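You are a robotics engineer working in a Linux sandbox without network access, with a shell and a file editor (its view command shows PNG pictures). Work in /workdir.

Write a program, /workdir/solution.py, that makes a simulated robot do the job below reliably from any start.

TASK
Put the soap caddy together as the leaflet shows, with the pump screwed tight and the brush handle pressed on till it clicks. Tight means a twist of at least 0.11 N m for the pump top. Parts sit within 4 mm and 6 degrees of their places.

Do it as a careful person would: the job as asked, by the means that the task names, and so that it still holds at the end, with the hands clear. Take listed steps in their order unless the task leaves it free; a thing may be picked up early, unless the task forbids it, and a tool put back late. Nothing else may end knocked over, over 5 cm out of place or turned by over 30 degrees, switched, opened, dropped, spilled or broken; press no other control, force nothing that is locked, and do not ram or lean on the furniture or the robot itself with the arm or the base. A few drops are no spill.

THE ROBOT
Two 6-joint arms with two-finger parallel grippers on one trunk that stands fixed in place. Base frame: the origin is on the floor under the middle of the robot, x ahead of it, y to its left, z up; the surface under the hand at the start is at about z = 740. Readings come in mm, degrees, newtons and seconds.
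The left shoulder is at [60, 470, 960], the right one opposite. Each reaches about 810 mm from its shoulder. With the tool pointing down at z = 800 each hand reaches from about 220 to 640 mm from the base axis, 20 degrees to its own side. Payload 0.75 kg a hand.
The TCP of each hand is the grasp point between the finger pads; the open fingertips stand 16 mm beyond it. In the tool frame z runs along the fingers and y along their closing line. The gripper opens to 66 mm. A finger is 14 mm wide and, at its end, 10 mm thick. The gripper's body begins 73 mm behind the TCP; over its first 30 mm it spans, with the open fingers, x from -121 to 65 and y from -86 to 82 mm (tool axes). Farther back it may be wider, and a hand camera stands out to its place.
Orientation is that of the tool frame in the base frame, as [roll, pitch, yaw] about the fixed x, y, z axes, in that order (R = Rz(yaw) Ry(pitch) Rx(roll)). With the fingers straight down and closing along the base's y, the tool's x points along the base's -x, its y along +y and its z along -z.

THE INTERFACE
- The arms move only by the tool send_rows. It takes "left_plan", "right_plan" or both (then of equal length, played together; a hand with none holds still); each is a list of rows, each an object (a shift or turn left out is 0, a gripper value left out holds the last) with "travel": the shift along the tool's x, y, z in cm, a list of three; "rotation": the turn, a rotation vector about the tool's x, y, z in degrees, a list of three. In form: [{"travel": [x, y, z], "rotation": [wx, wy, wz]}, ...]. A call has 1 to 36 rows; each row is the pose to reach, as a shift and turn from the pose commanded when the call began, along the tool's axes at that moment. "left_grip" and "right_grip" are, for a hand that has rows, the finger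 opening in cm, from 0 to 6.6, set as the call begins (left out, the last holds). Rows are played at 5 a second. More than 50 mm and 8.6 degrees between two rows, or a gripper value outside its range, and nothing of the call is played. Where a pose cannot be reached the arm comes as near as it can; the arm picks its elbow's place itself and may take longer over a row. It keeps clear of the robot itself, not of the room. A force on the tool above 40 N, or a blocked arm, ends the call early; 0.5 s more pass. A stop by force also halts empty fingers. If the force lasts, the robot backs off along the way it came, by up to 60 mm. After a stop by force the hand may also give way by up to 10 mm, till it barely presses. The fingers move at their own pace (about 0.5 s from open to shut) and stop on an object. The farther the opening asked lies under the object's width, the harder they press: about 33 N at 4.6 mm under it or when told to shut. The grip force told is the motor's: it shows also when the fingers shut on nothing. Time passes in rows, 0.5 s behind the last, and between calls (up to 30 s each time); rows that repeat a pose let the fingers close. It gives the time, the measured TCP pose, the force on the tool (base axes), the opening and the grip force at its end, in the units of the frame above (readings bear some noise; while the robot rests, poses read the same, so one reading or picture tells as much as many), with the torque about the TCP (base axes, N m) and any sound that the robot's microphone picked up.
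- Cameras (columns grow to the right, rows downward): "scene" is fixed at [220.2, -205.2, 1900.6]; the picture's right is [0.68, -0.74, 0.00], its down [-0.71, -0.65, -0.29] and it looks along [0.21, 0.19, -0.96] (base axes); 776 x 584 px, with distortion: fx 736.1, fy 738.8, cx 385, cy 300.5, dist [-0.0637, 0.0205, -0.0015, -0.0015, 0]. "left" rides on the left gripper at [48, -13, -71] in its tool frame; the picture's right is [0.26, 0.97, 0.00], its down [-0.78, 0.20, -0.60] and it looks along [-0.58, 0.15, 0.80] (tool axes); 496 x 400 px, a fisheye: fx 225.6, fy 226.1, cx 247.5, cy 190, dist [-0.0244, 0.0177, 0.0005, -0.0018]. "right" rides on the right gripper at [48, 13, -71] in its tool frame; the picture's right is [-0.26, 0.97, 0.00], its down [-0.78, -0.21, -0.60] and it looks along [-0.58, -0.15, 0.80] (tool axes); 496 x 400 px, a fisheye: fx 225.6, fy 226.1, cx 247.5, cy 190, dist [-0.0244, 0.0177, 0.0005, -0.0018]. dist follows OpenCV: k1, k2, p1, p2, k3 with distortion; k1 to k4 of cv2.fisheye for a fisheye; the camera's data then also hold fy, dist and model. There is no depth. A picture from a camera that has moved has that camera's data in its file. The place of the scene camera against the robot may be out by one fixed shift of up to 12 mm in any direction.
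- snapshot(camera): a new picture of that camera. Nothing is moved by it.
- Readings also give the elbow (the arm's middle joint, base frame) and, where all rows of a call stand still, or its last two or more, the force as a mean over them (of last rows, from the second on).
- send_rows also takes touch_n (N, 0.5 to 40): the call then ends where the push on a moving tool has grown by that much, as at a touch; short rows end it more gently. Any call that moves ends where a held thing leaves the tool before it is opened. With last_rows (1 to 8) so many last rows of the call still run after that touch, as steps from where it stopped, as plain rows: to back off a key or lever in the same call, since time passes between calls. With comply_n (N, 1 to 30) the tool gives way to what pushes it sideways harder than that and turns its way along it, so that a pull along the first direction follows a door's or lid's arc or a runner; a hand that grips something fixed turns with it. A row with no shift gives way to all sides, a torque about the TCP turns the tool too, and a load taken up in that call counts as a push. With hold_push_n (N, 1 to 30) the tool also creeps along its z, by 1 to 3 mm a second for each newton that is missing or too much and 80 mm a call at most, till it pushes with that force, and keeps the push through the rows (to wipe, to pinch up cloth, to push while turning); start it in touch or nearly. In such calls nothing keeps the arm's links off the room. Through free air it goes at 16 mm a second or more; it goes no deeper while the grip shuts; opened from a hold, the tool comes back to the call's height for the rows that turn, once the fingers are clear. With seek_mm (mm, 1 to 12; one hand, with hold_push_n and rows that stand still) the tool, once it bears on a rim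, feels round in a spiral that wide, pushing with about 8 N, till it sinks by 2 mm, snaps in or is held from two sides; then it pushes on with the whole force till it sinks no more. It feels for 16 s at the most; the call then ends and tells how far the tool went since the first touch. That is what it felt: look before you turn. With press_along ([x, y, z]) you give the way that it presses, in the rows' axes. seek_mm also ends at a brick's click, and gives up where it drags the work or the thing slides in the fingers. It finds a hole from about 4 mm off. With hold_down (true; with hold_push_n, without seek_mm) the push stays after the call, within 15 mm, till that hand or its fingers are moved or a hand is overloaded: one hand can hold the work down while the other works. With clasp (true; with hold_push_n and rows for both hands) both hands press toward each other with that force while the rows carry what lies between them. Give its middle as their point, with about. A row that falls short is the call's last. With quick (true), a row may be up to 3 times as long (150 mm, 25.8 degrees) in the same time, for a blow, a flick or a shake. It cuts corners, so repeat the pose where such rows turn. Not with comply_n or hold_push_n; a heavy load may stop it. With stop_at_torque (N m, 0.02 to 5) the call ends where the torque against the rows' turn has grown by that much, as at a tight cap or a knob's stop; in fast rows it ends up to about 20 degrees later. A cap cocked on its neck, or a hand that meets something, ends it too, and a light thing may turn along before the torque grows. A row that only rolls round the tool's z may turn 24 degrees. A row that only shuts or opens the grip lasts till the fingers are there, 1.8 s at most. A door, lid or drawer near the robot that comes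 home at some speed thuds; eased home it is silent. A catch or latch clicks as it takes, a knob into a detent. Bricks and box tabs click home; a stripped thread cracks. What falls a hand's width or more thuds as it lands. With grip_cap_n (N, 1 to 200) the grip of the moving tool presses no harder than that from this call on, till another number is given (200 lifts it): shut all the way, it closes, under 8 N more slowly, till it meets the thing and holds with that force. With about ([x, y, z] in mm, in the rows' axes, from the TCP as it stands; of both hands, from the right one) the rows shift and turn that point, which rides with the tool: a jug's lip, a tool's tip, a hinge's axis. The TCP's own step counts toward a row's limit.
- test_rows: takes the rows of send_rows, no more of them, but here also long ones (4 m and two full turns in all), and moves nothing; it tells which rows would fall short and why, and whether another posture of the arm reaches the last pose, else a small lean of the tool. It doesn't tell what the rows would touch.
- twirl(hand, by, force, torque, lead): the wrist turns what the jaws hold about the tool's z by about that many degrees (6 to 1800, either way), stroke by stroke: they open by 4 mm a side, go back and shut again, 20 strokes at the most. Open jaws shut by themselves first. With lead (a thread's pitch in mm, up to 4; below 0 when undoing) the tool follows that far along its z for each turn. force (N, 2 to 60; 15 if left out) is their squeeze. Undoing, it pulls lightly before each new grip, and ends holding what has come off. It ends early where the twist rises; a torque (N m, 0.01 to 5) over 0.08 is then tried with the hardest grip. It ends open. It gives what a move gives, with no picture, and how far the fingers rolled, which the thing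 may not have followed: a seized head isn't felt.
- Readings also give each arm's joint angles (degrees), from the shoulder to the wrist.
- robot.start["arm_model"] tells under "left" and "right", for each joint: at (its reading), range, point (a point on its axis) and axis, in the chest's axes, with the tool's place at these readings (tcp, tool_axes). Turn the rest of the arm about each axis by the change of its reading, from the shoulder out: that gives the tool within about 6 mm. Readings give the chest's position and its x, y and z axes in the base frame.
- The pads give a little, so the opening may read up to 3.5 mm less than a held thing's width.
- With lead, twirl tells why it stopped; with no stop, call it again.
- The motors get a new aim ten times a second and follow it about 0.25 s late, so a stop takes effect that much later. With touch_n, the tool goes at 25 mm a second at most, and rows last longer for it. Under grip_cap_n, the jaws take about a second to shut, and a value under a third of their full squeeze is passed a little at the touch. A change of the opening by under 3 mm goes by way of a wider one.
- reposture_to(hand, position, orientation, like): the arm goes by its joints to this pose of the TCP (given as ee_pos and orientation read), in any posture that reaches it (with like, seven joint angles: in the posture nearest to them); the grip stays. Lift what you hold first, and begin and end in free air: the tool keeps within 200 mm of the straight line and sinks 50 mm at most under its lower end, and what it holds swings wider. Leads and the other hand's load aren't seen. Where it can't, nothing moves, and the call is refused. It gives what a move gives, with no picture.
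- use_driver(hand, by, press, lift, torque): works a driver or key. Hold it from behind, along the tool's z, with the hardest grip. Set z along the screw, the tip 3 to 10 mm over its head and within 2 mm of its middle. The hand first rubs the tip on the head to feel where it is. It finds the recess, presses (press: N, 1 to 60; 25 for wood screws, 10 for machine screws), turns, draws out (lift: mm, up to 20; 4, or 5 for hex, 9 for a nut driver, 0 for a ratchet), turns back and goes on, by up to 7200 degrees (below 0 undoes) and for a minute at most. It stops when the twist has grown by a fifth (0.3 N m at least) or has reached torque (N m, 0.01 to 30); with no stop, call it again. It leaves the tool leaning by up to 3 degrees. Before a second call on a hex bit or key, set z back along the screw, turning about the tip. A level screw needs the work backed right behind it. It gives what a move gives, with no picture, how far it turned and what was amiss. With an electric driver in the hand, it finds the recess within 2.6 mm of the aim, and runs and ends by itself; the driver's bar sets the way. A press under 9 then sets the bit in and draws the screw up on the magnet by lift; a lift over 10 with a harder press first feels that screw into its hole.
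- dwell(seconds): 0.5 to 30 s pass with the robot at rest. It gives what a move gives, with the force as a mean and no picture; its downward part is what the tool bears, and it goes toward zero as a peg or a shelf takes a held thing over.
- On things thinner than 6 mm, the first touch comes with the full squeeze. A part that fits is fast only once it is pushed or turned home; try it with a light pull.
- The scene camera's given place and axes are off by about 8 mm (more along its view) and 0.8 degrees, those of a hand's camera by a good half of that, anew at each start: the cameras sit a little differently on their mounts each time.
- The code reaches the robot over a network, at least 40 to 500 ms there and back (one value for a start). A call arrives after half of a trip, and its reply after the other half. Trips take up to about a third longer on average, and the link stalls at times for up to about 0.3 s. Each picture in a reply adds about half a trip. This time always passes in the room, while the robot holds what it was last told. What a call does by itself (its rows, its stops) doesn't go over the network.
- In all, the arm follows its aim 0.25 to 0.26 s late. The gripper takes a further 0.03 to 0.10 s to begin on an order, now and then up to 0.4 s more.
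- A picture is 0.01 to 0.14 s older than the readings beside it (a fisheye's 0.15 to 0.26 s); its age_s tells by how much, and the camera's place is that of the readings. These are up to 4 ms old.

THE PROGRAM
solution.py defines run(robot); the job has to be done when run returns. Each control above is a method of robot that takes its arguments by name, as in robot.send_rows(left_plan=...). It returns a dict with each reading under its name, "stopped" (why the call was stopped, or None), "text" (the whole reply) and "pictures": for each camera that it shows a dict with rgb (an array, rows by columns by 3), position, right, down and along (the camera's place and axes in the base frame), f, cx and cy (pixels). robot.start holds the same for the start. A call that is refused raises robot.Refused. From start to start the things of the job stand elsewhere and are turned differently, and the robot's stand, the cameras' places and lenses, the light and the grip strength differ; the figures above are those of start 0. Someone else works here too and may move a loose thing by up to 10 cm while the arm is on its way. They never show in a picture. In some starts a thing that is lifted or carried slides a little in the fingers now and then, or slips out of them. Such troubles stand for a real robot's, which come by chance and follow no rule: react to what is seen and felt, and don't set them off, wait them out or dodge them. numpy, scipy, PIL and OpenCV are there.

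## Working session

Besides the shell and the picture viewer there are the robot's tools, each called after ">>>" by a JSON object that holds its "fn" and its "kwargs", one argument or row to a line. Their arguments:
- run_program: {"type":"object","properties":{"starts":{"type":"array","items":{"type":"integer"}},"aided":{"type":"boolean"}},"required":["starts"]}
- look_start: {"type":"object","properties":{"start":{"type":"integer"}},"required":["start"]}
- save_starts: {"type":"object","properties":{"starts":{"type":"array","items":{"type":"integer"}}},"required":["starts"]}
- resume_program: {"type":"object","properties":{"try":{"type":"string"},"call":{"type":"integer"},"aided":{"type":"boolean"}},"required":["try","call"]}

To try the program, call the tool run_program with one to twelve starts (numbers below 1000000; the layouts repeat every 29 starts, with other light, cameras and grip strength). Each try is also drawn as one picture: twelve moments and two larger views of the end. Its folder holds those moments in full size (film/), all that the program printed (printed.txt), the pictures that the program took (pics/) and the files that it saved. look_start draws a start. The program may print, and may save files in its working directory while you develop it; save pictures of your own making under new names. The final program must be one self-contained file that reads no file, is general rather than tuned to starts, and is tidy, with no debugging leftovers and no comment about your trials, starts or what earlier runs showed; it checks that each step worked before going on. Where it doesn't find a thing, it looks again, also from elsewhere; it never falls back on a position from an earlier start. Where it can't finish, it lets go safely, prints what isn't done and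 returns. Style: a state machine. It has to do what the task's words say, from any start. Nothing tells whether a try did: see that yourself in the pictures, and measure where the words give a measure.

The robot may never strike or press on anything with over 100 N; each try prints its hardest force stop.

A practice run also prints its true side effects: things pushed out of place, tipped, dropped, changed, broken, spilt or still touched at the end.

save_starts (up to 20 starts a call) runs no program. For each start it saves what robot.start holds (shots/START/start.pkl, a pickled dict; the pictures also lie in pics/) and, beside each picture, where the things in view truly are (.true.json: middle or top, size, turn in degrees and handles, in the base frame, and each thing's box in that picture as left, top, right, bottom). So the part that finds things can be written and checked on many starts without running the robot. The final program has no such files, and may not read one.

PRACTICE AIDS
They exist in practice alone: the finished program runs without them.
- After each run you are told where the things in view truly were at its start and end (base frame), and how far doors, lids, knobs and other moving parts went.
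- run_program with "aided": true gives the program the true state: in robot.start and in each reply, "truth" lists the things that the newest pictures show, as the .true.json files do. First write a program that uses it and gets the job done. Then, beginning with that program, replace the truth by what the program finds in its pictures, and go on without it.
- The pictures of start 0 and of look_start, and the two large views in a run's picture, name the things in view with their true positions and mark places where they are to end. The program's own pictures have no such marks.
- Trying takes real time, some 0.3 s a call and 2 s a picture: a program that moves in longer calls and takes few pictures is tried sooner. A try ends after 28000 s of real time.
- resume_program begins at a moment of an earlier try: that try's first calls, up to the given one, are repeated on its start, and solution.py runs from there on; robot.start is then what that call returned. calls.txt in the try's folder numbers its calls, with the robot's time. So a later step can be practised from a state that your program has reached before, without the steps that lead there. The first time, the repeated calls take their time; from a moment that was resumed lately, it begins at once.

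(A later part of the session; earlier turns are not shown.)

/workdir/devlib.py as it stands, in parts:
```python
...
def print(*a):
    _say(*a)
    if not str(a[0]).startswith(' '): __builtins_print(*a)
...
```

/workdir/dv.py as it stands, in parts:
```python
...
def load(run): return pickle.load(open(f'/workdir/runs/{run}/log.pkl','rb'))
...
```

```bash
cd /workdir && grep -v -E '^    arrive' runs/032_start86/trace.txt | head -60; ls runs/032_start86 runs/032_start86/ck | head -40; cat devlib.py; cat dv.py
```

```text
0 survey None t=0 real=0
3 calibrate None t=8 real=125
   look 5 left 2.8s frame 0.99/2 grid 0.79/7 stand 0.76/3
   look 7 left 1.9s frame 0.98/5 stand 0.52/1 grid 0.83/2 p1 0.49/1
   look 9 left 2.6s frame 0.99/0 grid 0.51/0 stand 0.49/0
   look 12 right 1.8s stand 0.71/3 grid 0.49/2
   look 14 right 1.2s stand 0.83/10 p1 0.82/3 p2 0.82/2
   look 16 right 1.0s frame 0.95/5 stand 0.87/9 grid 0.55/9 p2 0.92/1
17 choose None t=87 real=198
17 seek None t=87 real=198
   review grid 0.5
   look 22 right 0.4s stand 0.98/2
   look 23 left 0.7s stand 0.43/6
In seek: 'dish'
  Traceback (most recent call last):
  File "solution.py", line 2012, in run
    state = state()
  File "solution.py", line 2597, in g
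    return f(self)
  File "solution.py", line 2163, in seek
    if world.search_around([scene] + views, name, M):
       ~~~~~~~~~~~~~~~~~~~^^^^^^^^^^^^^^^^^^^^^^^^^^
  File "solution.py", line 1183, in search_around
    return self.adopt(views, name, [M] + poses, None, [4, 4, 4, 6, 6, 6], 0.68)
           ~~~~~~~~~~^^^^^^^^^^^^^^^^^^^^^^^^^^^^^^^^^^^^^^^^^^^^^^^^^^^^^^^^^^
  File "solution.py", line 1176, in adopt
    print("   adopt", name, self.trials, between(poses[0], self.where(name)))  # DEV
                                                           ~~~~~~~~~~^^^^^^
  File "solution.py", line 885, in where
    d, M, middle = x[self.block[name]], self.base[name], SHAPES[name].middle
                                        ~~~~~~~~~^^^^^^
KeyError: 'dish'

23 recover dish t=116 real=301
24 choose dish t=128 real=309
24 seek dish t=128 real=309
   review grid 0.5
The grid has moved.
   look 32 right 0.1s stand 0.96/1
   look 33 left 0.1s stand 0.34/0
In seek: 'dish'
  Traceback (most recent call last):
  File "solution.py", line 2012, in run
    state = state()
  File "solution.py", line 2597, in g
    return f(self)
  File "solution.py", line 2163, in seek
    if world.search_around([scene] + views, name, M):
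       ~~~~~~~~~~~~~~~~~~~^^^^^^^^^^^^^^^^^^^^^^^^^^
  File "solution.py", line 1183, in search_around
    return self.adopt(views, name, [M] + poses, None, [4, 4, 4, 6, 6, 6], 0.68)
           ~~~~~~~~~~^^^^^^^^^^^^^^^^^^^^^^^^^^^^^^^^^^^^^^^^^^^^^^^^^^^^^^^^^^
  File "solution.py", line 1176, in adopt
    print("   adopt", name, self.trials, between(poses[0], self.where(name)))  # DEV
                                                           ~~~~~~~~~~^^^^^^
  File "solution.py", line 885, in where
    d, M, middle = x[self.block[name]], self.base[name], SHAPES[name].middle
                                        ~~~~~~~~~^^^^^^
KeyError: 'dish'

runs/032_start86:
calls.txt
ck
film
film.png
first_view.pkl
log.pkl
pics
printed.txt
solution.py
trace.txt

runs/032_start86/ck:
000_survey.pkl
003_calibrate.pkl
017_choose.pkl
017_seek.pkl
023_recover.pkl
024_choose.pkl
024_seek.pkl
033_recover.pkl
034_choose.pkl
034_seek.pkl
043_recover.pkl
044_choose.pkl
044_seek.pkl
053_recover.pkl
054_choose.pkl
054_seek.pkl
063_recover.pkl
064_choose.pkl
064_seek.pkl
073_recover.pkl
074_choose.pkl
074_seek.pkl
083_recover.pkl
084_choose.pkl
084_seek.pkl
093_recover.pkl
094_choose.pkl

# ======== development harness
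import pickle as _pickle, time as _time, os as _os, io as _io, json as _json, traceback as _tb
np.set_printoptions(precision=1,suppress=True,linewidth=200)
_NAME={'bamboo grid':'grid','brush handle':'handle','brush head':'head','caddy frame':'frame','cloth rail':'rail','drip dish':'dish','parts stand':'stand','pump top':'pump','soap bottle':'bottle','bamboo partition':'partition'}
class _P(_pickle.Pickler):
    def persistent_id(s,o):
        if isinstance(o,type) and globals().get(o.__name__) is o and o.__name__!='Rotation': return o.__name__
        if isinstance(o,Recorder): return '_robot'
        if isinstance(o,View): return 'view:'+_keep(o)
class _U(_pickle.Unpickler):
    def persistent_load(s,n):
        if n.startswith('view:'): v=View.__new__(View); v.__dict__=_undump(open(n[5:],'rb').read()); return v
        return globals().get(n)
def _keep(v):
    if not hasattr(v,'file'): v.file=_os.path.abspath('first_view.pkl'); open(v.file,'wb').write(_dump(v.__dict__))
    return v.file
def _dump(o): f=_io.BytesIO(); _P(f).dump(o); return f.getvalue()
def _undump(b): return _U(_io.BytesIO(b)).load()
def _light(r):
    r=dict(r); r['pictures']={c:{k:v for k,v in p.items() if k!='rgb'} for c,p in r.get('pictures',{}).items()}; return r
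class Recorder:
    def __init__(s,robot):
        s._r=robot; s.start=robot.start; s.Refused=robot.Refused; s.log=[]; s.n=0; s.truth={}; s.spent={}
    def __getattr__(s,name):
        f=getattr(s._r,name)
        def g(**k):
            s.n+=1
            t=_time.time()
            try: r=f(**k); s.spent[name]=s.spent.get(name,0)+_time.time()-t
            except s.Refused as e:
                s.log.append(dict(n=s.n,name=name,k=k,r=None,err=str(e))); raise
            s.log.append(dict(n=s.n,name=name,k=k,r=_light(r)))
            if name=='snapshot': s.rgb=r['pictures'][k['camera']]['rgb']
            return r
        return g
def _hook(job):
    look=World.look; W=job.world
    def l(self,view,first=()):
        before=_dump(self); t=_time.time(); seen=look(self,view,first); e=next(e for e in _robot.log[::-1] if e['name']=='snapshot' and e['k']['camera']==view.camera)
        e.update(before=before,after=_dump(self),first=first,notes=self.notes)
        _say(f'   look {e["n"]} {view.camera} {_time.time()-t:.1f}s '+' '.join(n.replace('partition ','p') for n in self.notes)); return seen
    World.look=l
def _say(*a):
    with open('trace.txt','a') as f: __builtins_print(*a,file=f)
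import builtins as _b
__builtins_print=_b.print
def print(*a):
    _say(*a)
    if not str(a[0]).startswith(' '): __builtins_print(*a)
def run(robot):
    global _robot
    _robot=Recorder(robot); cfg=_json.load(open('/workdir/dev.json')); t0=_time.time(); _os.makedirs('ck',exist_ok=True)
    if cfg.get('resume'):
        job,state,_robot.n=_undump(open(cfg['resume'],'rb').read()); state=cfg.get('state') or state; job.rig.take(robot.start)
    else: job,state=Job(_robot),cfg.get('state','survey')
    job.todo=cfg.get('todo',job.todo)
    if cfg.get('skip'): job.todo=[n for n in job.todo if n not in cfg['skip']]
    _hook(job)
    def wrap(name):
        f=getattr(Job,name)
        def g(self):
            self.rig.reading=_light(self.rig.reading); self.planner.note=self.world.last=None
            open(f'ck/{_robot.n:03d}_{name}.pkl','wb').write(_dump((self,name,_robot.n)))
            _say(f'{_robot.n} {name} {self.name} t={self.rig.reading["time_s"]:.0f} real={_time.time()-t0:.0f}'+(f' {self.leg.hand} cost {self.leg.cost:.1f} z {self.leg.grip.tool[:3,2]} at {self.leg.grip.tool[:3,3]} w {self.leg.grip.width} to {self.leg.place.holder} {bool(self.leg.then)}' if name=='approach' else ''))
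            if [name,self.todo[0] if self.todo else None]==cfg.get('until'): return None
            return f(self)
        g.__name__=name; setattr(Job,name,g)
    for n in STATES: wrap(n)
    try: job.run(globals()[state](job) if state.startswith('exp') else getattr(job,state))
    except Exception: __builtins_print(_tb.format_exc()[-300:]); _say(_tb.format_exc())
    finally: job.rig.reading=_light(job.rig.reading); job.planner.note=job.world.last=None; open(f'ck/{_robot.n:03d}_zend.pkl','wb').write(_dump((job,'choose',_robot.n))); _pickle.dump(dict(start=_light(robot.start),log=_robot.log),open('log.pkl','wb')); __builtins_print('calls',_robot.n,'real',round(_time.time()-t0),{k:round(v) for k,v in _robot.spent.items()},_time.strftime('%X'),'MB',__import__('resource').getrusage(0).ru_maxrss//1024,'cpu',round(_time.process_time()))
STATES=[n for n,f in vars(Job).items() if callable(f) and f.__code__.co_argcount==1 and f.__code__.co_firstlineno>=Job.survey.__code__.co_firstlineno and n not in('first_roll','take_collar','askew')]
import sys,pickle,json,time
sys.path.insert(0,'/workdir/src')
from b_shape import *
np.set_printoptions(precision=2,suppress=True,linewidth=200)
NAME={'bamboo grid':'grid','brush handle':'handle','brush head':'head','caddy frame':'frame','cloth rail':'rail','drip dish':'dish','parts stand':'stand','pump top':'pump','soap bottle':'bottle','bamboo partition':'partition'}
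def campose(p): return pose(p['position'],Rotation.from_matrix(np.array([p['right'],p['down'],p['along']]).T).as_matrix())
def things(s):
    seen={}
    for c in ['scene','left','right']:
        for t in json.load(open(f'/workdir/shots/{s}/pics/000_{c}.true.json'))['things']:
            if t['name'] in NAME and 'size' in t: seen[(t['name'],tuple(t['centre']))]=t
    return list(seen.values())
def start(s): return pickle.load(open(f'/workdir/shots/{s}/start.pkl','rb'))
from h_job import *
def read_q(r,h):
    q=np.array(r[h+'_joint angles'])[[0,1,3,4,5,6]]*JOINT_SIGN[h]
    p=inverse(h,pose(r[h+'_ee_pos'],Rotation.from_euler('xyz',r[h+'_orientation'],degrees=True).as_matrix()),q)
    return p if p is not None and np.abs(p-q).max()<.5 else q
def feed(w,r):
    for h in HANDS: w.read(h,read_q(r,h),r[h+'_gripper_width'])
def overlay(w,view,names,f=2,crop=None):
    im=cv2.resize(view.cam['rgb'][...,::-1],None,fx=f,fy=f,interpolation=cv2.INTER_CUBIC)
    for n in names:
        e=w.edges(view,n,w.x,3)
        if not e.count: continue
        ok=e.support(np.zeros(6),.6).max(-1)>.25
        for u,m,k in zip((e.uv+.5)*f-.5,e.normal,ok):
            t=np.array([m[1],-m[0]])*1.5; cv2.line(im,tuple(np.round((u-t)*16).astype(int)),tuple(np.round((u+t)*16).astype(int)),(255,255,0) if k else (255,0,255),1,cv2.LINE_AA,4)
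    if crop is not None: im=im[int(crop[1]*f):int(crop[3]*f),int(crop[0]*f):int(crop[2]*f)]
    return im
def tile(ims,nc,out='v/a.png'):
    H=max(i.shape[0] for i in ims); W=max(i.shape[1] for i in ims)
    ims=[cv2.copyMakeBorder(i,0,H-i.shape[0],0,W-i.shape[1],cv2.BORDER_CONSTANT) for i in ims]
    while len(ims)%nc: ims.append(ims[0]*0)
    cv2.imwrite('/workdir/'+out,np.vstack([np.hstack(ims[i:i+nc]) for i in range(0,len(ims),nc)]))
def load(run): return pickle.load(open(f'/workdir/runs/{run}/log.pkl','rb'))
Plan=Leg
def rp(r,h): return pose(r[h+'_ee_pos'],Rotation.from_euler('xyz',r[h+'_orientation'],degrees=True).as_matrix())
SPOTS=[np.array([x,y]) for x in(330,510,690) for y in(-340,-170,0,170,340)]
def truth_err(w,truth):
    o={}
    for t in truth or []:
        n=NAME.get(t['name'])
        if n=='partition' and 'size' in t:
            c=[m for m in('partition 1','partition 2') if m in w.base]
            if c: n=min(c,key=lambda m:norm(apply(w.where(m),SHAPES[m].middle)-t['centre']))
        if n in w.base and 'size' in t: o[n]=apply(w.where(n),SHAPES[n].middle)-t['centre']
    return o
import io
class _U(pickle.Unpickler):
    def persistent_load(s,n):
        if n.startswith('view:'): v=View.__new__(View); v.__dict__=_U(open(n[5:],'rb')).load(); return v
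        return globals().get(n)
def undump(b):
    o=_U(io.BytesIO(b)).load()
    for w in (o,getattr(o[0],'world',None) if isinstance(o,tuple) else None):
        if isinstance(w,World) and not hasattr(w,'lost'): w.lost=[]
    return o
def ck(run,n):
    import glob
    f=sorted(glob.glob(f'/workdir/runs/{run}/ck/{n}*'))[-1]
    return undump(open(f,'rb').read())[0]
def picfile(run,L,n):
    import glob
    ns=[e['n'] for e in L if e['name']=='snapshot']; k=ns.index(n)-len(ns)
    return [f for f in sorted(glob.glob(f'/workdir/runs/{run}/pics/*.png')) if '/000_' not in f][k]
def viewof(run,L,n,when='after'):
    e=[e for e in L if e['n']==n][0]; c=e['k']['camera']; cam=dict(e['r']['pictures'][c]); cam['rgb']=cv2.imread(picfile(run,L,n))[...,::-1].copy()
    w=undump(e[when]); return w,w.view(c,cam)
```

```bash
cd /workdir && cat src/d_view.py
```

```text
from c_hand import *
# ---------------------------------------------------------------- pictures

# hue, its spread, then the ranges of saturation and of brightness against the mat's
COLOURS = {BAMBOO: (38, 9, 0.25, 1.1, 0.08, 9), GREEN: (115, 34, 0.17, 1.1, 0.08, 9), BROWN: (28, 8, 0.42, 1.1, 0.15, 1.7),
           ORANGE: (21, 7.5, 0.48, 1.1, 0.08, 9), RED: (5, 8, 0.35, 1.1, 0.08, 9), WOOD: (32, 8, 0.3, 0.9, 0.08, 9),
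           BRISTLE: (42, 14, 0.2, 0.8, 0.2, 9)}
MAT = np.array([112.0, 121.0, 127.0])


def ramp(v, edge, width):
    return np.clip(0.5 + (v - edge) / width, 0, 1)


def likeness(raw, gain):
    """How well each pixel suits each material, from 0 to 1; gain balances the picture on the mat's colour."""
    rgb = raw * gain.astype(np.float32)
    glare, blank = ramp(raw.max(2), 240, 24), ramp(raw.min(2), 232, 24)
    hue, saturation, value = cv2.split(cv2.cvtColor(rgb, cv2.COLOR_RGB2HSV))
    value = value / MAT.max()
    warmth = np.log((rgb[..., 0] + 8) / (rgb[..., 2] + 8))
    like = {m: ramp(-np.abs(wrapped(hue - h)), -1.4 * dh - 10 * glare, dh) * ramp(saturation, s0 * (1 - 0.4 * glare), 0.12) * ramp(-saturation, -s1, 0.12)
            * ramp(value, v0, 0.15) * ramp(-value, -v1, 0.4) for m, (h, dh, s0, s1, v0, v1) in COLOURS.items()}
    pale = ramp(-saturation, -0.3, 0.12)
    shaded = ramp(warmth, 0.1, 0.08) * ramp(-saturation, -0.42, 0.1) * ramp(-np.abs(hue - 40), -16, 10) * ramp(value, 0.38, 0.15) * ramp(-value, -1, 0.3)
    like[CREAM] = np.maximum(pale * np.maximum(ramp(warmth, 0.04, 0.1) * ramp(value, 0.8, 0.4), blank), shaded)
    like[WHITE] = np.maximum(pale * np.maximum(ramp(warmth, 0.0, 0.1) * ramp(value, 1.1, 0.3), blank), shaded)
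    like[STEEL] = pale * np.maximum(ramp(warmth, -0.03, 0.08) * ramp(value, 0.35, 0.3), np.maximum(ramp(value, 1.45, 0.3), blank))
    like[BLACK] = like[ROBOT] = ramp(-value, -0.62, 0.25) * ramp(-saturation * np.maximum(value, 0.3), -0.14, 0.08)
    like[GROUND] = 0 * value
    return np.stack([like[m] for m in range(len(like))], -1).astype(np.float32)


def sampled(image, uv):
    uv = uv.astype(np.float32)
    return cv2.remap(image, uv[..., 0], uv[..., 1], cv2.INTER_LINEAR, borderMode=cv2.BORDER_REPLICATE)


def in_sight(cam, P, margin=4):
    """Pixels of points in the camera's frame, and which of them the picture covers."""
    uv = project(cam, P)
    height, width = cam["rgb"].shape[:2]
    seen = (P[..., 2] > 0.3 * norm(P)) & (uv > margin).all(-1) & (uv < [width - 1 - margin, height - 1 - margin]).all(-1)
    if cam["model"] == "fisheye":
        seen &= norm(uv - [cam["cx"], cam["cy"]]) < width / 2 - 2 - margin
    return uv, seen


def cast_all(things, eye, rays):
    """How far rays from eye go among things (pairs of shape and pose), and the material that they meet."""
    far, what = np.full(len(rays), np.inf), np.zeros(len(rays), int)
    for shape, M in things:
        v = apply(M, shape.middle) - eye
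        k = np.flatnonzero((v @ v - np.maximum(rays @ v, 0) ** 2 < shape.radius**2))
        if len(k):
            f, w = shape.cast(apply(inv(M), eye), rays[k] @ M[:3, :3])
            nearer = f < far[k]
            far[k[nearer]], what[k[nearer]] = f[nearer], w[nearer]
    return far, what


class Edges:
    """The visible edge points of a shape in a picture, each with the picture's edges nearby that might be it."""

    def __init__(self, view, shape, M, things, reach):
        """M is the shape's pose and things are all that can hide it, in the camera's frame."""
        points, stretches, smooth = shape.samples(inv(M)[:3, 3])
        lever, P, along = points - shape.middle, apply(M, points), stretches @ M[:3, :3].T
        uv, seen = in_sight(view.cam, P)
        seen[seen] = cast_all(things, np.zeros(3), unit(P[seen]))[0] > norm(P[seen]) - 1.5
        lever, P, along, uv, smooth = lever[seen], P[seen], along[seen], uv[seen], smooth[seen]
        rate = np.stack([project(view.cam, P + 0.01 * e) - uv for e in I3], -1) / 0.01
        tangent = np.einsum("nij,nj->ni", rate, along)
        normal = unit(tangent)[:, ::-1] * [-1, 1]
        across = np.einsum("ni,nij->nj", normal, rate)
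        pixel = across / norm(across)[:, None] ** 2
        sides = [cast_all(things, np.zeros(3), unit(P + u * 1.5 * pixel)) for u in SIDES]
        keep = (norm(tangent) > 0.5) & ~(smooth & (sides[0][1] == sides[1][1]))
        for far, what in sides:
            keep &= (far > norm(P) - 12) | ((what != ROBOT) & (far > norm(P) - 40))
        push = (across @ M[:3, :3])[keep]
        self.rates = np.c_[push, np.radians(np.cross(lever[keep], push))]
        self.uv, self.normal = uv[keep], normal[keep]
        self.length = np.minimum(norm(tangent[keep]), 12.0)
        self.noise, self.leeway = np.hypot(0.3, 0.12 * norm(push)), np.hypot(0.75, 0.5 * norm(push))
        self.telling = self.length * np.where(sides[0][1] == sides[1][1], 0.3, 1.0)[keep]
        self.count = len(self.uv)
        if self.count:
            self._find(view, [what[keep] for _, what in sides], reach)

    def _find(self, view, materials, reach):
        d = np.arange(-2 * int(reach) - 6, 2 * int(reach) + 7) / 2
        line = self.uv[:, None] + d[None, :, None] * self.normal[:, None]
        side = (self.normal[:, ::-1] * [-1, 1])[:, None]
        strip = sum(sampled(view.rgb, line + o * side) for o in (-1, 0, 1)) / 3
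        step = norm(strip[:, 2:] - strip[:, :-2]) / (strip[:, 1:-1].max(2) + 50)
        before, here, after = step[:, 2:-4], step[:, 3:-3], step[:, 4:-2]
        offset = d[4:-4] + 0.25 * (before - after) / np.minimum(before - 2 * here + after, -1e-6)
        score = ((here > before) & (here >= after)) * here**2 / (here**2 + 0.055**2)
        col, row = np.moveaxis(np.clip(np.rint(line).astype(int), 0, np.array(view.rgb.shape[1::-1]) - 1), -1, 0)
        a, b = (m[:, None] for m in materials)
        low, high = (row[:, :-8], col[:, :-8]), (row[:, 8:], col[:, 8:])
        suits_a = np.where(a == GROUND, 1 - 0.6 * view.like[(*low, b)], view.like[(*low, a)])
        suits_b = np.where(b == GROUND, 1 - 0.6 * view.like[(*high, a)], view.like[(*high, b)])
        score = score * np.where(a == b, 0.1 + 0.7 * np.maximum(suits_a, suits_b), (0.2 + 0.8 * suits_a) * (0.2 + 0.8 * suits_b))
        best = np.argsort(-score, axis=1)[:, :5]
        self.score = np.take_along_axis(score, best, 1)
        self.offset = np.where(self.score > 0, np.take_along_axis(offset, best, 1), 99)

    def support(self, moves, blur):
        """For each move of the shape (six numbers), how well each candidate edge is met."""
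        miss = self.offset - (moves @ self.rates.T)[..., None]
        return self.score * np.exp(-0.5 * (miss / np.hypot(blur, self.noise)[:, None]) ** 2)

    def share(self, move):
        """How much of the edges is met after a move, with leeway for the model's own errors."""
        miss = (self.offset - (self.rates @ move)[:, None]) / self.leeway[:, None]
        return np.minimum((self.score * np.exp(-0.5 * miss**2)).max(1) / 0.25, 1) @ self.telling / self.telling.sum()

    def worth(self, moves, blur):
        return np.log(1 + self.support(moves, blur).max(-1) / 0.15) @ self.length / 12

    def settle(self, moves, mean, spread, blurs, trust):
        """Slides each move onto the edges under a prior; gives the moves and the information in the edges."""
        prior = np.linalg.inv(spread)
        for blur in blurs:
            met = self.support(moves, blur)
            sharp = met**2
            aim = (sharp * self.offset).sum(-1) / (sharp.sum(-1) + 1e-12)
            weight = met.max(-1) / (met.max(-1) + 0.15) * self.length * trust / (self.noise**2 + 0.25 * blur**2)
            information = np.einsum("kn,ni,nj->kij", weight, self.rates, self.rates)
            moves = np.linalg.solve(information + prior, ((weight * aim) @ self.rates + prior @ mean)[..., None])[..., 0]
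        return moves, information


class View:
    """One picture with its colours balanced on the mat."""

    def __init__(self, camera, cam, eye, arms, gain):
        self.camera, self.cam, self.eye, self.arms = camera, cam, eye, arms
        ground = np.stack(np.meshgrid(np.arange(270.0, 620, 6), np.arange(-290.0, 300, 6), [TABLE]), -1).reshape(-1, 3)
        uv, seen = in_sight(cam, apply(inv(eye), ground))
        rgb = cam["rgb"][uv[seen, 1].astype(int), uv[seen, 0].astype(int)] + 1.0
        tint = rgb / rgb.mean(1, keepdims=True) * gain / gain.mean() - MAT / MAT.mean()
        mat = (norm(tint) < 0.1) & (rgb.mean(1) > 55) & (rgb.mean(1) < 200)
        if mat.sum() > 200:
            cool = tint[:, 0] - tint[:, 2]
            mat &= cool < np.percentile(cool[mat], 25) + 0.06
            gain = MAT / np.median(rgb[mat], axis=0)
        self.gain = gain
        self.rgb = cam["rgb"].astype(np.float32)
        self.like = likeness(cv2.GaussianBlur(self.rgb, (0, 0), 0.6), gain)

    def discount(self, earlier, things):
        """Rules out the pixels that look as they did in an earlier picture of a fixed camera, but for where things lay then."""
        now, then = (cv2.GaussianBlur(view.rgb * view.gain.astype(np.float32), (0, 0), 1) for view in (self, earlier))
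        same = ramp(-norm(now - then) / (then.max(2) + 30), -0.12, 0.08)
        covered = np.zeros(same.shape, np.uint8)
        for shape, M in things:
            cv2.fillConvexPoly(covered, cv2.convexHull(project(self.cam, apply(inv(self.eye) @ M, shape.corners)).astype(np.int32)), 1)
        self.like *= (1 - same * (1 - cv2.dilate(covered, np.ones((9, 9)))))[..., None]

    def evidence(self, points, materials, things):
        """How much the picture speaks for (1) or against (-1) each of a part's materials at each point, and which points it shows."""
        P = apply(inv(self.eye), points)
        uv, seen = in_sight(self.cam, P, 1)
        col, row = np.rint(uv[seen]).astype(int).T
        first, which = np.unique(row // 2 * 1000 + col // 2, return_index=True, return_inverse=True)[1:]
        far, what = (a[which] for a in cast_all(things + self.arms, self.eye[:3, 3], unit(points[seen][first] - self.eye[:3, 3])))
        like = self.like[..., materials][row, col]
        taken = self.like[row, col, what] * (what != ROBOT)
        votes = np.zeros((len(points), len(materials)), np.float32)
        votes[seen] = np.maximum(like, 0.7 * like.max(1, keepdims=True)) * (2 - taken[:, None]) - 1
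        seen[seen] = far > norm(P[seen]) - 2
        return votes * seen[:, None], seen

    def outline_match(self, shape, poses, shifts, things):
        """For each pose of a shape and each shift of it, how well its edges lie on the picture's."""
        smooth = cv2.GaussianBlur(self.rgb, (0, 0), 0.8)
        gx, gy = (np.gradient(smooth, axis=k) / (smooth.max(2, keepdims=True) + 50) for k in (1, 0))
        tensor = np.dstack([(gx * gx - gy * gy).sum(2), 2 * (gx * gy).sum(2)]) / ((gx * gx + gy * gy).sum(2, keepdims=True) + 0.025**2)
        tensor, back, scores = cv2.GaussianBlur(tensor, (0, 0), 2), inv(self.eye), []
        things = [(thing, back @ M) for thing, M in things + self.arms]
        w = np.stack(np.meshgrid(*2 * [np.arange(-60, 61) / 50]), -1).reshape(-1, 2)
        depth = cast_all(things, np.zeros(3), np.c_[unit(w) * np.sin(norm(w))[:, None], np.cos(norm(w))])[0].reshape(121, 121)
        for M in poses:
            M = back @ M
            points, stretches, _ = shape.samples(inv(M)[:3, 3])
            P, along = apply(M, points), stretches @ M[:3, :3].T
            keep = cast_all([(shape, M)], np.zeros(3), unit(P))[0] > norm(P) - 1.5
            if not keep.any():
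                scores.append(np.zeros(len(shifts)))
                continue
            P, along = P[keep], along[keep]
            tangent = (project(self.cam, P + 0.01 * along) - project(self.cam, P)) / 0.01
            tx, ty = unit(tangent).T
            P = (P + (shifts @ back[:3, :3].T)[:, None]).astype(np.float32)
            uv, seen = in_sight(self.cam, P)
            w = unit(P[..., :2]) * np.arccos(np.clip(unit(P)[..., 2:], 0.37, 1))
            seen &= depth[tuple(np.rint(60 + 50 * w[..., ::-1]).astype(int).transpose(2, 0, 1))] > norm(P) - 3
            length = np.minimum(norm(tangent), 12.0) * seen
            met = (sampled(tensor, uv) * np.c_[ty * ty - tx * tx, -2 * tx * ty]).sum(2)
            scores.append((met * length).sum(1) / np.sqrt(length.sum(1) + 100))
        return np.array(scores)

    def search(self, eye, group, blockers, poses, radius, cell=2.0):
        """Slides each of the poses over the table within radius, matching the colours of the group's silhouette.

        The group is a list of shapes with their poses against its first. Gives (score, pose) for each pose.
        """
        main = group[0][0]
        centre = apply(poses[0], main.middle)
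        half = int((main.radius * 1.25 + 22) / cell)
        span = np.arange(-half - int(radius / cell), half + int(radius / cell) + 1) * cell
        plane = centre + np.stack(np.meshgrid(span, span, [0.0]), -1)[:, :, 0]
        uv, seen = in_sight(self.cam, apply(inv(eye), plane), 1)
        rays = plane[::3, ::3] - eye[:3, 3]
        far, other = (a.reshape(rays.shape[:2]) for a in cast_all(blockers, eye[:3, 3], unit(rays).reshape(-1, 3)))
        free, other = (a.repeat(3, 0).repeat(3, 1)[:len(span), :len(span)] for a in (far > norm(rays), other))
        like = np.dstack([sampled(self.like[..., m], uv) for m in range(ROBOT + 1)])
        taken = np.take_along_axis(like, other[..., None], 2)[..., 0] * (other != ROBOT)
        materials = {s[0] for shape, _ in group for s in shape.solids}
        evidence = {m: (2 * like[..., m] * (1 - taken) - 1) * (seen & free) for m in materials}
        found = []
        for M in poses:
            labels = np.zeros((2 * half + 1, 2 * half + 1), np.uint8)
            solids = [(s[0], apply(M @ place, s[1]) - eye[:3, 3]) for shape, place in group for s in shape.solids]
            for material, v in sorted(solids, key=lambda s: -norm(s[1]).max()):
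                flat = eye[:2, 3] + v[:, :2] * (centre[2] - eye[2, 3]) / np.minimum(v[:, 2:], -20) - centre[:2]
                cv2.fillConvexPoly(labels, cv2.convexHull(np.rint((flat / cell + half) * 16).astype(np.int32)), material, shift=4)
            score, total = 0, 1e-6
            for m in materials:
                inside = (labels == m).astype(np.float32)
                band = cv2.dilate(inside, np.ones((9, 9))) * (labels == 0)
                weight = np.sqrt(inside.sum())
                template = weight * (inside / (inside.sum() + 1) - band / (band.sum() + 1))
                score, total = score + cv2.matchTemplate(evidence[m], template, cv2.TM_CCORR), total + 2 * weight
            _, best, _, at = cv2.minMaxLoc(score / total)
            found.append((best, shifted(M, [*((np.array(at) - len(score) // 2) * cell), 0])))
        return sorted(found, key=lambda f: -f[0])
```

```bash
cd /workdir && ls runs/032_start86/pics | head -20; cp runs/032_start86/pics/001_scene.png v/a.png 2>/dev/null || ls runs/032_start86/pics; cat runs/032_start86/printed.txt | head
```

```text
000_left.json
000_left.png
000_right.json
000_right.png
000_scene.json
000_scene.png
004_scene.json
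004_scene.png
007_left.json
007_left.png
010_left.json
010_left.png
013_left.json
013_left.png
017_right.json
017_right.png
020_right.json
020_right.png
023_right.json
023_right.png
000_left.json
000_left.png
000_right.json
000_right.png
000_scene.json
000_scene.png
004_scene.json
004_scene.png
007_left.json
007_left.png
010_left.json
010_left.png
013_left.json
013_left.png
017_right.json
017_right.png
020_right.json
020_right.png
023_right.json
023_right.png
026_scene.json
026_scene.png
032_right.json
032_right.png
033_left.json
033_left.png
040_scene.json
040_scene.png
046_right.json
046_right.png
047_left.json
047_left.png
054_scene.json
054_scene.png
060_right.json
060_right.png
061_left.json
061_left.png
068_scene.json
068_scene.png
073_right.json
073_right.png
074_left.json
074_left.png
080_scene.json
080_scene.png
085_right.json
085_right.png
086_left.json
086_left.png
092_scene.json
092_scene.png
097_right.json
097_right.png
098_left.json
098_left.png
104_scene.json
104_scene.png
109_right.json
109_right.png
110_left.json
110_left.png
116_scene.json
116_scene.png
121_right.json
121_right.png
122_left.json
122_left.png
127_scene.json
127_scene.png
132_right.json
132_right.png
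133_left.json
133_left.png
138_scene.json
138_scene.png
142_right.json
142_right.png
143_left.json
143_left.png
149_scene.json
149_scene.png
153_right.json
153_right.png
154_left.json
154_left.png
160_scene.json
160_scene.png
164_right.json
164_right.png
165_left.json
165_left.png
171_scene.json
171_scene.png
175_right.json
175_right.png
176_left.json
176_left.png
182_scene.json
182_scene.png
186_right.json
186_right.png
187_left.json
187_left.png
193_scene.json
193_scene.png
197_right.json
197_right.png
198_left.json
198_left.png
204_scene.json
204_scene.png
208_right.json
208_right.png
209_left.json
209_left.png
215_scene.json
215_scene.png
219_right.json
219_right.png
220_left.json
220_left.png
226_scene.json
226_scene.png
230_right.json
230_right.png
231_left.json
231_left.png
237_scene.json
237_scene.png
241_right.json
241_right.png
242_left.json
242_left.png
247_scene.json
247_scene.png
251_right.json
251_right.png
252_left.json
252_left.png
257_scene.json
257_scene.png
261_right.json
261_right.png
262_left.json
262_left.png
267_scene.json
267_scene.png
271_right.json
271_right.png
272_left.json
272_left.png
277_scene.json
277_scene.png
281_right.json
281_right.png
282_left.json
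282_left.png
287_scene.json
287_scene.png
291_right.json
291_right.png
292_left.json
292_left.png
297_scene.json
297_scene.png
301_right.json
301_right.png
302_left.json
302_left.png
307_scene.json
307_scene.png
311_right.json
311_right.png
312_left.json
312_left.png
317_scene.json
317_scene.png
321_right.json
321_right.png
322_left.json
322_left.png
327_scene.json
327_scene.png
331_right.json
331_right.png
332_left.json
332_left.png
337_scene.json
337_scene.png
341_right.json
341_right.png
342_left.json
342_left.png
347_scene.json
347_scene.png
351_right.json
351_right.png
352_left.json
352_left.png
In seek: 'dish'
The grid has moved.
In seek: 'dish'
In seek: 'dish'
In seek: 'dish'
In seek: 'dish'
In seek: 'dish'
In seek: 'dish'
In seek: 'dish'
In seek: 'dish'
```

View /workdir/v/a.png

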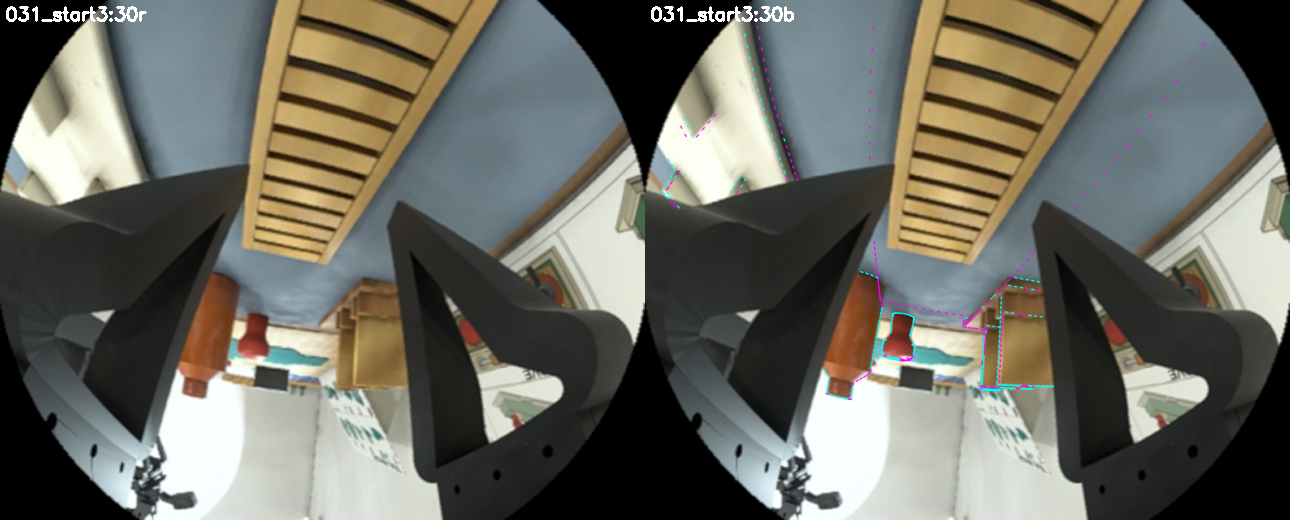

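View /workdir/runs/032_start86/pics/004_scene.png

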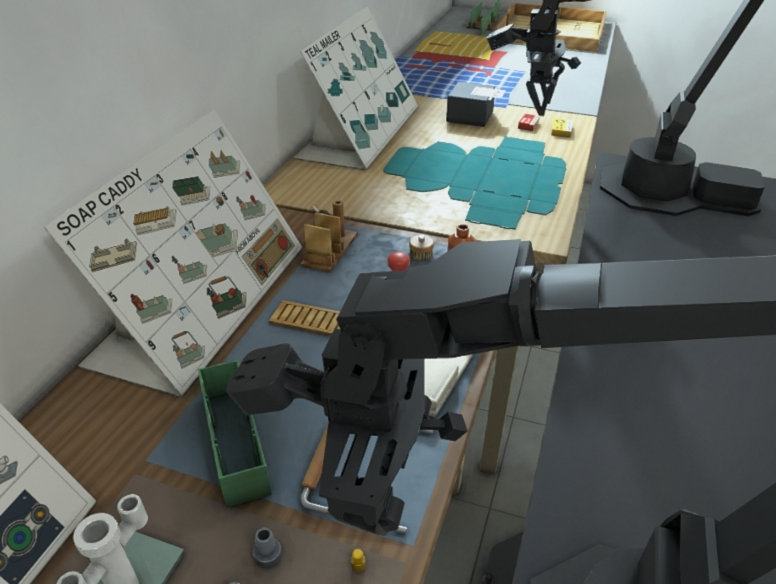

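```bash
cd /workdir && cat ts.py; cat ov.py; cat tr.py
```

```text
# slide tests: ts.py real | ts.py run from to
from dv import *
import re
def pair(R,L,ns,when='before'):
    w,v=viewof(R,L,ns[0],when); vs=[v]
    for n in ns[1:]:
        e=[e for e in L if e['n']==n][0]; c=e['k']['camera']; cam=dict(e['r']['pictures'][c]); cam['rgb']=cv2.imread(picfile(R,L,n))[...,::-1].copy(); vs.append(w.view(c,cam))
    return w,vs,[e for e in L if e['n']==ns[0]][0]
def observe(w,vs,names):
    class R: world=w
    try: return Rig.observe(R,vs,*names)
    except Trouble as t: print('TROUBLE',t)
if __name__=='__main__' and sys.argv[1]=='real':
  ims=[]
  for R,ns in [('030_start7',(254,255)),('030_start7',(328,329)),('030_start22',(60,61)),('030_start22',(486,487)),('030_start22',(495,496)),('028_start3',(59,))]:
    L=load(R)['log']; w,vs,e=pair(R,L,ns); t=time.time(); name=w.held(vs[0].camera); M=w.where(name)
    observe(w,vs,e['first']); print(R,ns,name,between(M,w.where(name)),{k:v for k,v in truth_err(w,e['r'].get('truth')).items() if k in e['first']},round(w.agreement(vs,name),2),round(time.time()-t))
    ims+=[overlay(w,v,[name],1.1) for v in vs]
  tile(ims,4)
# usage: ov.py run ncol scale n n n ... : overlays after each look
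from dv import *
R=sys.argv[1]; nc=int(sys.argv[2]); f=float(sys.argv[3]); L=load(R)['log']; ims=[]
for a in sys.argv[4:]:
    when='before' if a.endswith('b') else 'after'; n=int(a.rstrip('br'))
    w,v=viewof(R,L,n,when)
    im=overlay(w,v,[] if a.endswith('r') else [m for m in w.base if m!='leaflet'],f)
    cv2.putText(im,a,(5,20),0,.7,(255,255,255),2); ims.append(im)
tile(ims,nc)
# tr.py run from to parts... : truth against the estimate after each look
from dv import *
R=sys.argv[1]; L=load(R)['log']; a,b=int(sys.argv[2]),int(sys.argv[3]); P=sys.argv[4:]
for e in L:
    if a<=e['n']<=b and 'after' in e:
        w=undump(e['after']); T={}
        for t in e['r'].get('truth',[]):
            n=NAME.get(t['name'])
            if n=='partition': n=min(PARTITIONS,key=lambda m:norm(apply(w.where(m),SHAPES[m].middle)-t['centre']))
            if n in P and 'centre' in t: T[n]=np.array(t['centre'])
        print(e['n'],e['k']['camera'][0],' '.join(f"{n}: {T.get(n,'-')} est {apply(w.where(n),SHAPES[n].middle).round(1)}" for n in P))
```

```bash
cd /workdir && export OMP_NUM_THREADS=1 && python3 -c "
import json,glob,numpy as np
np.set_printoptions(precision=2,suppress=True,linewidth=200)
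seen={}
for f in glob.glob('shots/*/pics/000_scene.json')+glob.glob('runs/*/pics/000_scene.json'):
    s=int(f.split('/')[1].split('start')[-1]); seen[s]=json.load(open(f))
for s in sorted(seen):
    j=seen[s]; print(s,s%29,np.round(j['position']),np.array(j['along']),round(j['f']))
"; cat src/a_geo.py | sed -n 1,177p
```

```text
0 0 [ 220. -205. 1901.] [ 0.21  0.19 -0.96] 736
1 1 [ -34.  -74. 2079.] [ 0.34  0.11 -0.94] 740
2 2 [ 193.  -77. 1931.] [ 0.2   0.13 -0.97] 665
3 3 [ 150.   67. 1762.] [ 0.28  0.01 -0.96] 702
4 4 [  23.  183. 1999.] [ 0.3  -0.23 -0.93] 740
5 5 [  98.  -26. 1796.] [ 0.29  0.04 -0.95] 627
6 6 [ 329.  319. 1772.] [ 0.09 -0.24 -0.97] 630
7 7 [ 305.   22. 1739.] [ 0.12  0.07 -0.99] 567
8 8 [  83.   28. 1700.] [ 0.31  0.11 -0.95] 630
9 9 [ -56.  216. 1984.] [ 0.37 -0.13 -0.92] 740
10 10 [ 306.  155. 1710.] [ 0.13 -0.24 -0.96] 558
11 11 [ 119.   41. 1872.] [ 0.27  0.   -0.96] 740
12 12 [ 274.  237. 1715.] [ 0.16 -0.28 -0.95] 550
13 13 [ 261.   87. 1725.] [ 0.18 -0.2  -0.96] 564
14 14 [ 261.  182. 1753.] [ 0.18 -0.26 -0.95] 627
15 15 [ 156.  104. 1829.] [ 0.24 -0.1  -0.97] 685
16 16 [ 112.   44. 2061.] [ 0.23 -0.03 -0.97] 740
17 17 [  88.   68. 2038.] [ 0.27 -0.03 -0.96] 740
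18 18 [ 203.   65. 1895.] [ 0.22 -0.06 -0.97] 726
19 19 [ -60.  115. 2014.] [ 0.39 -0.02 -0.92] 740
20 20 [ 169.   -6. 1923.] [ 0.27  0.05 -0.96] 740
21 21 [ 327.    5. 1772.] [ 0.19 -0.13 -0.97] 594
22 22 [  62.    1. 1700.] [ 0.33 -0.06 -0.94] 615
23 23 [  79.   57. 1769.] [ 0.31 -0.04 -0.95] 680
24 24 [ 206.  318. 1754.] [ 0.19 -0.22 -0.96] 594
25 25 [  99.  -87. 2054.] [ 0.21  0.12 -0.97] 703
26 26 [  56.  151. 1665.] [ 0.37 -0.05 -0.93] 637
27 27 [ 160.    9. 1717.] [ 0.29 -0.08 -0.95] 596
28 28 [ 251.   82. 1837.] [ 0.17 -0.04 -0.98] 633
29 0 [ 186. -340. 1880.] [ 0.23  0.33 -0.91] 740
30 1 [ 111. -184. 1911.] [ 0.29  0.22 -0.93] 740
31 2 [  57. -617. 1760.] [ 0.35  0.58 -0.73] 740
32 3 [  80.  362. 2068.] [ 0.25 -0.25 -0.93] 740
33 4 [  55. -135. 1667.] [ 0.36  0.06 -0.93] 665
34 5 [ -10. -118. 2123.] [ 0.31  0.08 -0.95] 740
35 6 [ 260.  351. 1750.] [ 0.15 -0.29 -0.95] 625
36 7 [ 308. -187. 1699.] [ 0.14  0.29 -0.94] 637
37 8 [  64.  273. 1701.] [ 0.37 -0.19 -0.91] 644
38 9 [  80.  452. 1973.] [ 0.27 -0.35 -0.9 ] 740
39 10 [ 297.  176. 1705.] [ 0.14 -0.26 -0.96] 557
40 11 [ 287.  280. 1693.] [ 0.14 -0.27 -0.95] 523
42 13 [ 284. -186. 1728.] [ 0.2   0.13 -0.97] 577
48 19 [ 167. -213. 1910.] [ 0.25  0.24 -0.94] 610
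60 2 [ 210.  376. 1743.] [ 0.19 -0.29 -0.94] 584
62 4 [ 213.  119. 1692.] [ 0.19 -0.26 -0.95] 565
63 5 [ 248. -117. 1832.] [ 0.18  0.04 -0.98] 541
64 6 [  96.  169. 1734.] [ 0.37 -0.16 -0.92] 698
68 10 [ 132.  221. 2028.] [ 0.28 -0.23 -0.93] 740
70 12 [ 330.   62. 1753.] [ 0.13 -0.12 -0.98] 609
77 19 [ 153. -237. 1904.] [ 0.26  0.27 -0.93] 617
79 21 [ 164.  329. 1857.] [ 0.25 -0.37 -0.89] 716
86 28 [ 201.  785. 1431.] [ 0.26 -0.74 -0.62] 640
"""Assembles the soap caddy with two arms.

One estimate (World) holds the pose of every part and the errors of the arms and cameras; each picture
refines it by fitting the parts' edges. The job itself is the state machine in Job.
Lengths are in mm, angles in degrees, poses are 4 x 4 matrices.
"""
import functools
import heapq
import itertools
from typing import NamedTuple

import cv2
import numpy as np
from scipy.ndimage import gaussian_filter
from scipy.spatial import ConvexHull
from scipy.spatial.transform import Rotation

TABLE = 740.0
HANDS = ("left", "right")
I3, I4 = np.eye(3), np.eye(4)
UP = np.array([0.0, 0.0, 1.0])
DOWN = np.diag([-1.0, 1.0, -1.0])


# ---------------------------------------------------------------- geometry

def rot(axis, angle):
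    c, s = np.cos(np.radians(angle)), np.sin(np.radians(angle))
    i, j = (axis + 1) % 3, (axis + 2) % 3
    R = np.eye(3)
    R[i, i], R[i, j], R[j, i], R[j, j] = c, -s, s, c
    return R


def rot_x(angle):
    return rot(0, angle)


def rot_y(angle):
    return rot(1, angle)


def rot_z(angle):
    return rot(2, angle)


def from_vector(w):
    return cv2.Rodrigues(np.radians(np.asarray(w, float)))[0]


def to_vector(R):
    return Rotation.from_matrix(R).as_rotvec(degrees=True)


def pose(p=(0, 0, 0), R=I3):
    M = np.eye(4)
    M[:3, :3], M[:3, 3] = R, p
    return M


def inv(M):
    return pose(-M[:3, :3].T @ M[:3, 3], M[:3, :3].T)


def apply(M, P):
    return np.asarray(P, float) @ M[:3, :3].T + M[:3, 3]


def nudge(d):
    """The pose of a shift and a rotation vector (six numbers)."""
    return pose(d[:3], from_vector(d[3:]))


def between(A, B):
    """The six numbers that lead from pose A to pose B, in A's axes."""
    D = inv(A) @ B
    return np.r_[D[:3, 3], to_vector(D[:3, :3])]


def shifted(M, v):
    return pose(M[:3, 3] + v, M[:3, :3])


def norm(v):
    return np.linalg.norm(v, axis=-1)


def unit(v):
    return v / (norm(v)[..., None] + 1e-12)


def angle_of(a, b):
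    return np.degrees(np.arccos(np.clip(unit(a) @ unit(b), -1, 1)))


def heading(v):
    return np.degrees(np.arctan2(v[1], v[0]))


def both_ways(limit, step):
    return np.arange(-limit, limit + 1, step)


def wrapped(angle, period=360):
    return (angle + period / 2) % period - period / 2


def aligning(a, b):
    """The shortest rotation that takes direction a to direction b."""
    return from_vector(unit(np.cross(a, b)) * angle_of(a, b))


def project(cam, P):
    """Pixels of points given in the camera's frame."""
    x, y, z, k = P[..., 0], P[..., 1], P[..., 2], cam["dist"]
    if cam["model"] == "fisheye":
        r = np.hypot(x, y) + 1e-9
        t = np.arctan2(r, z)
        s = t * (1 + t**2 * (k[0] + t**2 * (k[1] + t**2 * (k[2] + t**2 * k[3])))) / r
        u, v = x * s, y * s
    else:
        x, y = x / z, y / z
        r2 = x * x + y * y
        s = 1 + r2 * (k[0] + r2 * (k[1] + r2 * k[4]))
        u = x * s + 2 * k[2] * x * y + k[3] * (r2 + 2 * x * x)
        v = y * s + k[2] * (r2 + 2 * y * y) + 2 * k[3] * x * y
    return np.stack([cam["f"] * u + cam["cx"], cam["fy"] * v + cam["cy"]], -1)


# ---------------------------------------------------------------- the arms' kinematics

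SHOULDER = {"left": np.array([60.0, 470.0, 960.0]), "right": np.array([60.0, -470.0, 960.0])}
JOINT_SIGN = {"left": np.array([-1.0, 1, 1, -1, 1, -1]), "right": np.ones(6)}
UPPER, UPPER_BEND, FOREARM, HAND = 305.85, 11.227, 300.0, 199.7
JOINT_MIN = np.array([-170.0, -100, 25, -168, -100, -166])
JOINT_MAX = np.array([170.0, 68, 168, 168, 122, 166])


def arm_links(hand, q):
    """The elbow, the wrist and the tool's pose at joint angles q."""
    base = rot_z(q[0])
    fore = base @ rot_y(q[1] + q[2])
    R = fore @ rot_z(q[3]) @ rot_y(q[4]) @ rot_z(q[5])
    elbow = SHOULDER[hand] + UPPER * (base @ rot_y(q[1] + UPPER_BEND))[:, 2]
    wrist = elbow + FOREARM * fore[:, 2]
    return elbow, wrist, pose(wrist + HAND * R[:, 2], R)


def forward(hand, q):
    return arm_links(hand, q)[2]


def inverse(hand, M, near=None):
    """Joint angles for a tool pose, with the wrist in the posture nearest to near; None if it is too far."""
    w = M[:3, 3] - HAND * M[:3, 2] - SHOULDER[hand]
    d = norm(w)
    if not 40 < d < UPPER + FOREARM - 0.01:
        return None
    bend = np.degrees(np.arccos((d * d - UPPER**2 - FOREARM**2) / (2 * UPPER * FOREARM)))
    lift = np.degrees(np.arccos((UPPER**2 + d * d - FOREARM**2) / (2 * UPPER * d)))
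    q = [heading(w), np.degrees(np.arccos(w[2] / d)) - lift - UPPER_BEND, bend + UPPER_BEND]
    W = (rot_z(q[0]) @ rot_y(q[1] + q[2])).T @ M[:3, :3]
    wrist = np.array([heading(W[:, 2]), np.degrees(np.arccos(np.clip(W[2, 2], -1, 1))), heading(W[2] * [-1, 1, 0])])
    options = wrist, wrapped(wrist * [1, -1, 1] + [180, 0, 180])
    if near is None:
        return np.r_[q, options[int(abs(wrist[0]) > 90)]]
    return np.r_[q, min((near[3:] + wrapped(v - near[3:]) for v in options), key=lambda v: norm(v - near[3:]))]


def jacobian(hand, q, point):
    """The shift of a point that rides with the tool, and the tool's turn, for a degree of each joint (base axes)."""
    elbow, wrist, M = arm_links(hand, q)
    across, fore = rot_z(q[0])[:, 1], rot_z(q[0]) @ rot_y(q[1] + q[2]) @ rot_z(q[3])
    axes = np.array([UP, across, across, fore[:, 2], fore[:, 1], M[:3, 2]])
    pivots = np.array([SHOULDER[hand], SHOULDER[hand], elbow, wrist, wrist, wrist])
    return np.c_[np.radians(np.cross(axes, point - pivots)), axes].T
```

>>> {"fn": "save_starts", "kwargs": {
  "starts": [100,101,102,103,104,105,106,107,108,109,110,111,112,113,114,115,116,117,118,119]
}}

```text
shots/100: start.pkl, pics/000_scene.true.json, pics/000_right.true.json, pics/000_left.true.json
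shots/101: start.pkl, pics/000_scene.true.json, pics/000_right.true.json, pics/000_left.true.json
shots/102: start.pkl, pics/000_scene.true.json, pics/000_right.true.json, pics/000_left.true.json
shots/103: start.pkl, pics/000_scene.true.json, pics/000_right.true.json, pics/000_left.true.json
shots/104: start.pkl, pics/000_scene.true.json, pics/000_right.true.json, pics/000_left.true.json
shots/105: start.pkl, pics/000_scene.true.json, pics/000_right.true.json, pics/000_left.true.json
shots/106: start.pkl, pics/000_scene.true.json, pics/000_right.true.json, pics/000_left.true.json
shots/107: start.pkl, pics/000_scene.true.json, pics/000_right.true.json, pics/000_left.true.json
shots/108: start.pkl, pics/000_scene.true.json, pics/000_right.true.json, pics/000_left.true.json
shots/109: start.pkl, pics/000_scene.true.json, pics/000_right.true.json, pics/000_left.true.json
shots/110: start.pkl, pics/000_scene.true.json, pics/000_right.true.json, pics/000_left.true.json
shots/111: start.pkl, pics/000_scene.true.json, pics/000_right.true.json, pics/000_left.true.json
shots/112: start.pkl, pics/000_scene.true.json, pics/000_right.true.json, pics/000_left.true.json
shots/113: start.pkl, pics/000_scene.true.json, pics/000_right.true.json, pics/000_left.true.json
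shots/114: start.pkl, pics/000_scene.true.json, pics/000_right.true.json, pics/000_left.true.json
shots/115: start.pkl, pics/000_scene.true.json, pics/000_right.true.json, pics/000_left.true.json
shots/116: start.pkl, pics/000_scene.true.json, pics/000_right.true.json, pics/000_left.true.json
shots/117: start.pkl, pics/000_scene.true.json, pics/000_right.true.json, pics/000_left.true.json
shots/118: start.pkl, pics/000_scene.true.json, pics/000_right.true.json, pics/000_left.true.json
shots/119: start.pkl, pics/000_scene.true.json, pics/000_right.true.json, pics/000_left.true.json
```

>>> {"fn": "save_starts", "kwargs": {
  "starts": [120,121,122,123,124,125,126,127,128,129,130,131,132,133,134,135,136,137,138,139]
}}

```text
shots/120: start.pkl, pics/000_scene.true.json, pics/000_right.true.json, pics/000_left.true.json
shots/121: start.pkl, pics/000_scene.true.json, pics/000_right.true.json, pics/000_left.true.json
shots/122: start.pkl, pics/000_scene.true.json, pics/000_right.true.json, pics/000_left.true.json
shots/123: start.pkl, pics/000_scene.true.json, pics/000_right.true.json, pics/000_left.true.json
shots/124: start.pkl, pics/000_scene.true.json, pics/000_right.true.json, pics/000_left.true.json
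shots/125: start.pkl, pics/000_scene.true.json, pics/000_right.true.json, pics/000_left.true.json
shots/126: start.pkl, pics/000_scene.true.json, pics/000_right.true.json, pics/000_left.true.json
shots/127: start.pkl, pics/000_scene.true.json, pics/000_right.true.json, pics/000_left.true.json
shots/128: start.pkl, pics/000_scene.true.json, pics/000_right.true.json, pics/000_left.true.json
shots/129: start.pkl, pics/000_scene.true.json, pics/000_right.true.json, pics/000_left.true.json
shots/130: start.pkl, pics/000_scene.true.json, pics/000_right.true.json, pics/000_left.true.json
shots/131: start.pkl, pics/000_scene.true.json, pics/000_right.true.json, pics/000_left.true.json
shots/132: start.pkl, pics/000_scene.true.json, pics/000_right.true.json, pics/000_left.true.json
shots/133: start.pkl, pics/000_scene.true.json, pics/000_right.true.json, pics/000_left.true.json
shots/134: start.pkl, pics/000_scene.true.json, pics/000_right.true.json, pics/000_left.true.json
shots/135: start.pkl, pics/000_scene.true.json, pics/000_right.true.json, pics/000_left.true.json
shots/136: start.pkl, pics/000_scene.true.json, pics/000_right.true.json, pics/000_left.true.json
shots/137: start.pkl, pics/000_scene.true.json, pics/000_right.true.json, pics/000_left.true.json
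shots/138: start.pkl, pics/000_scene.true.json, pics/000_right.true.json, pics/000_left.true.json
shots/139: start.pkl, pics/000_scene.true.json, pics/000_right.true.json, pics/000_left.true.json
```

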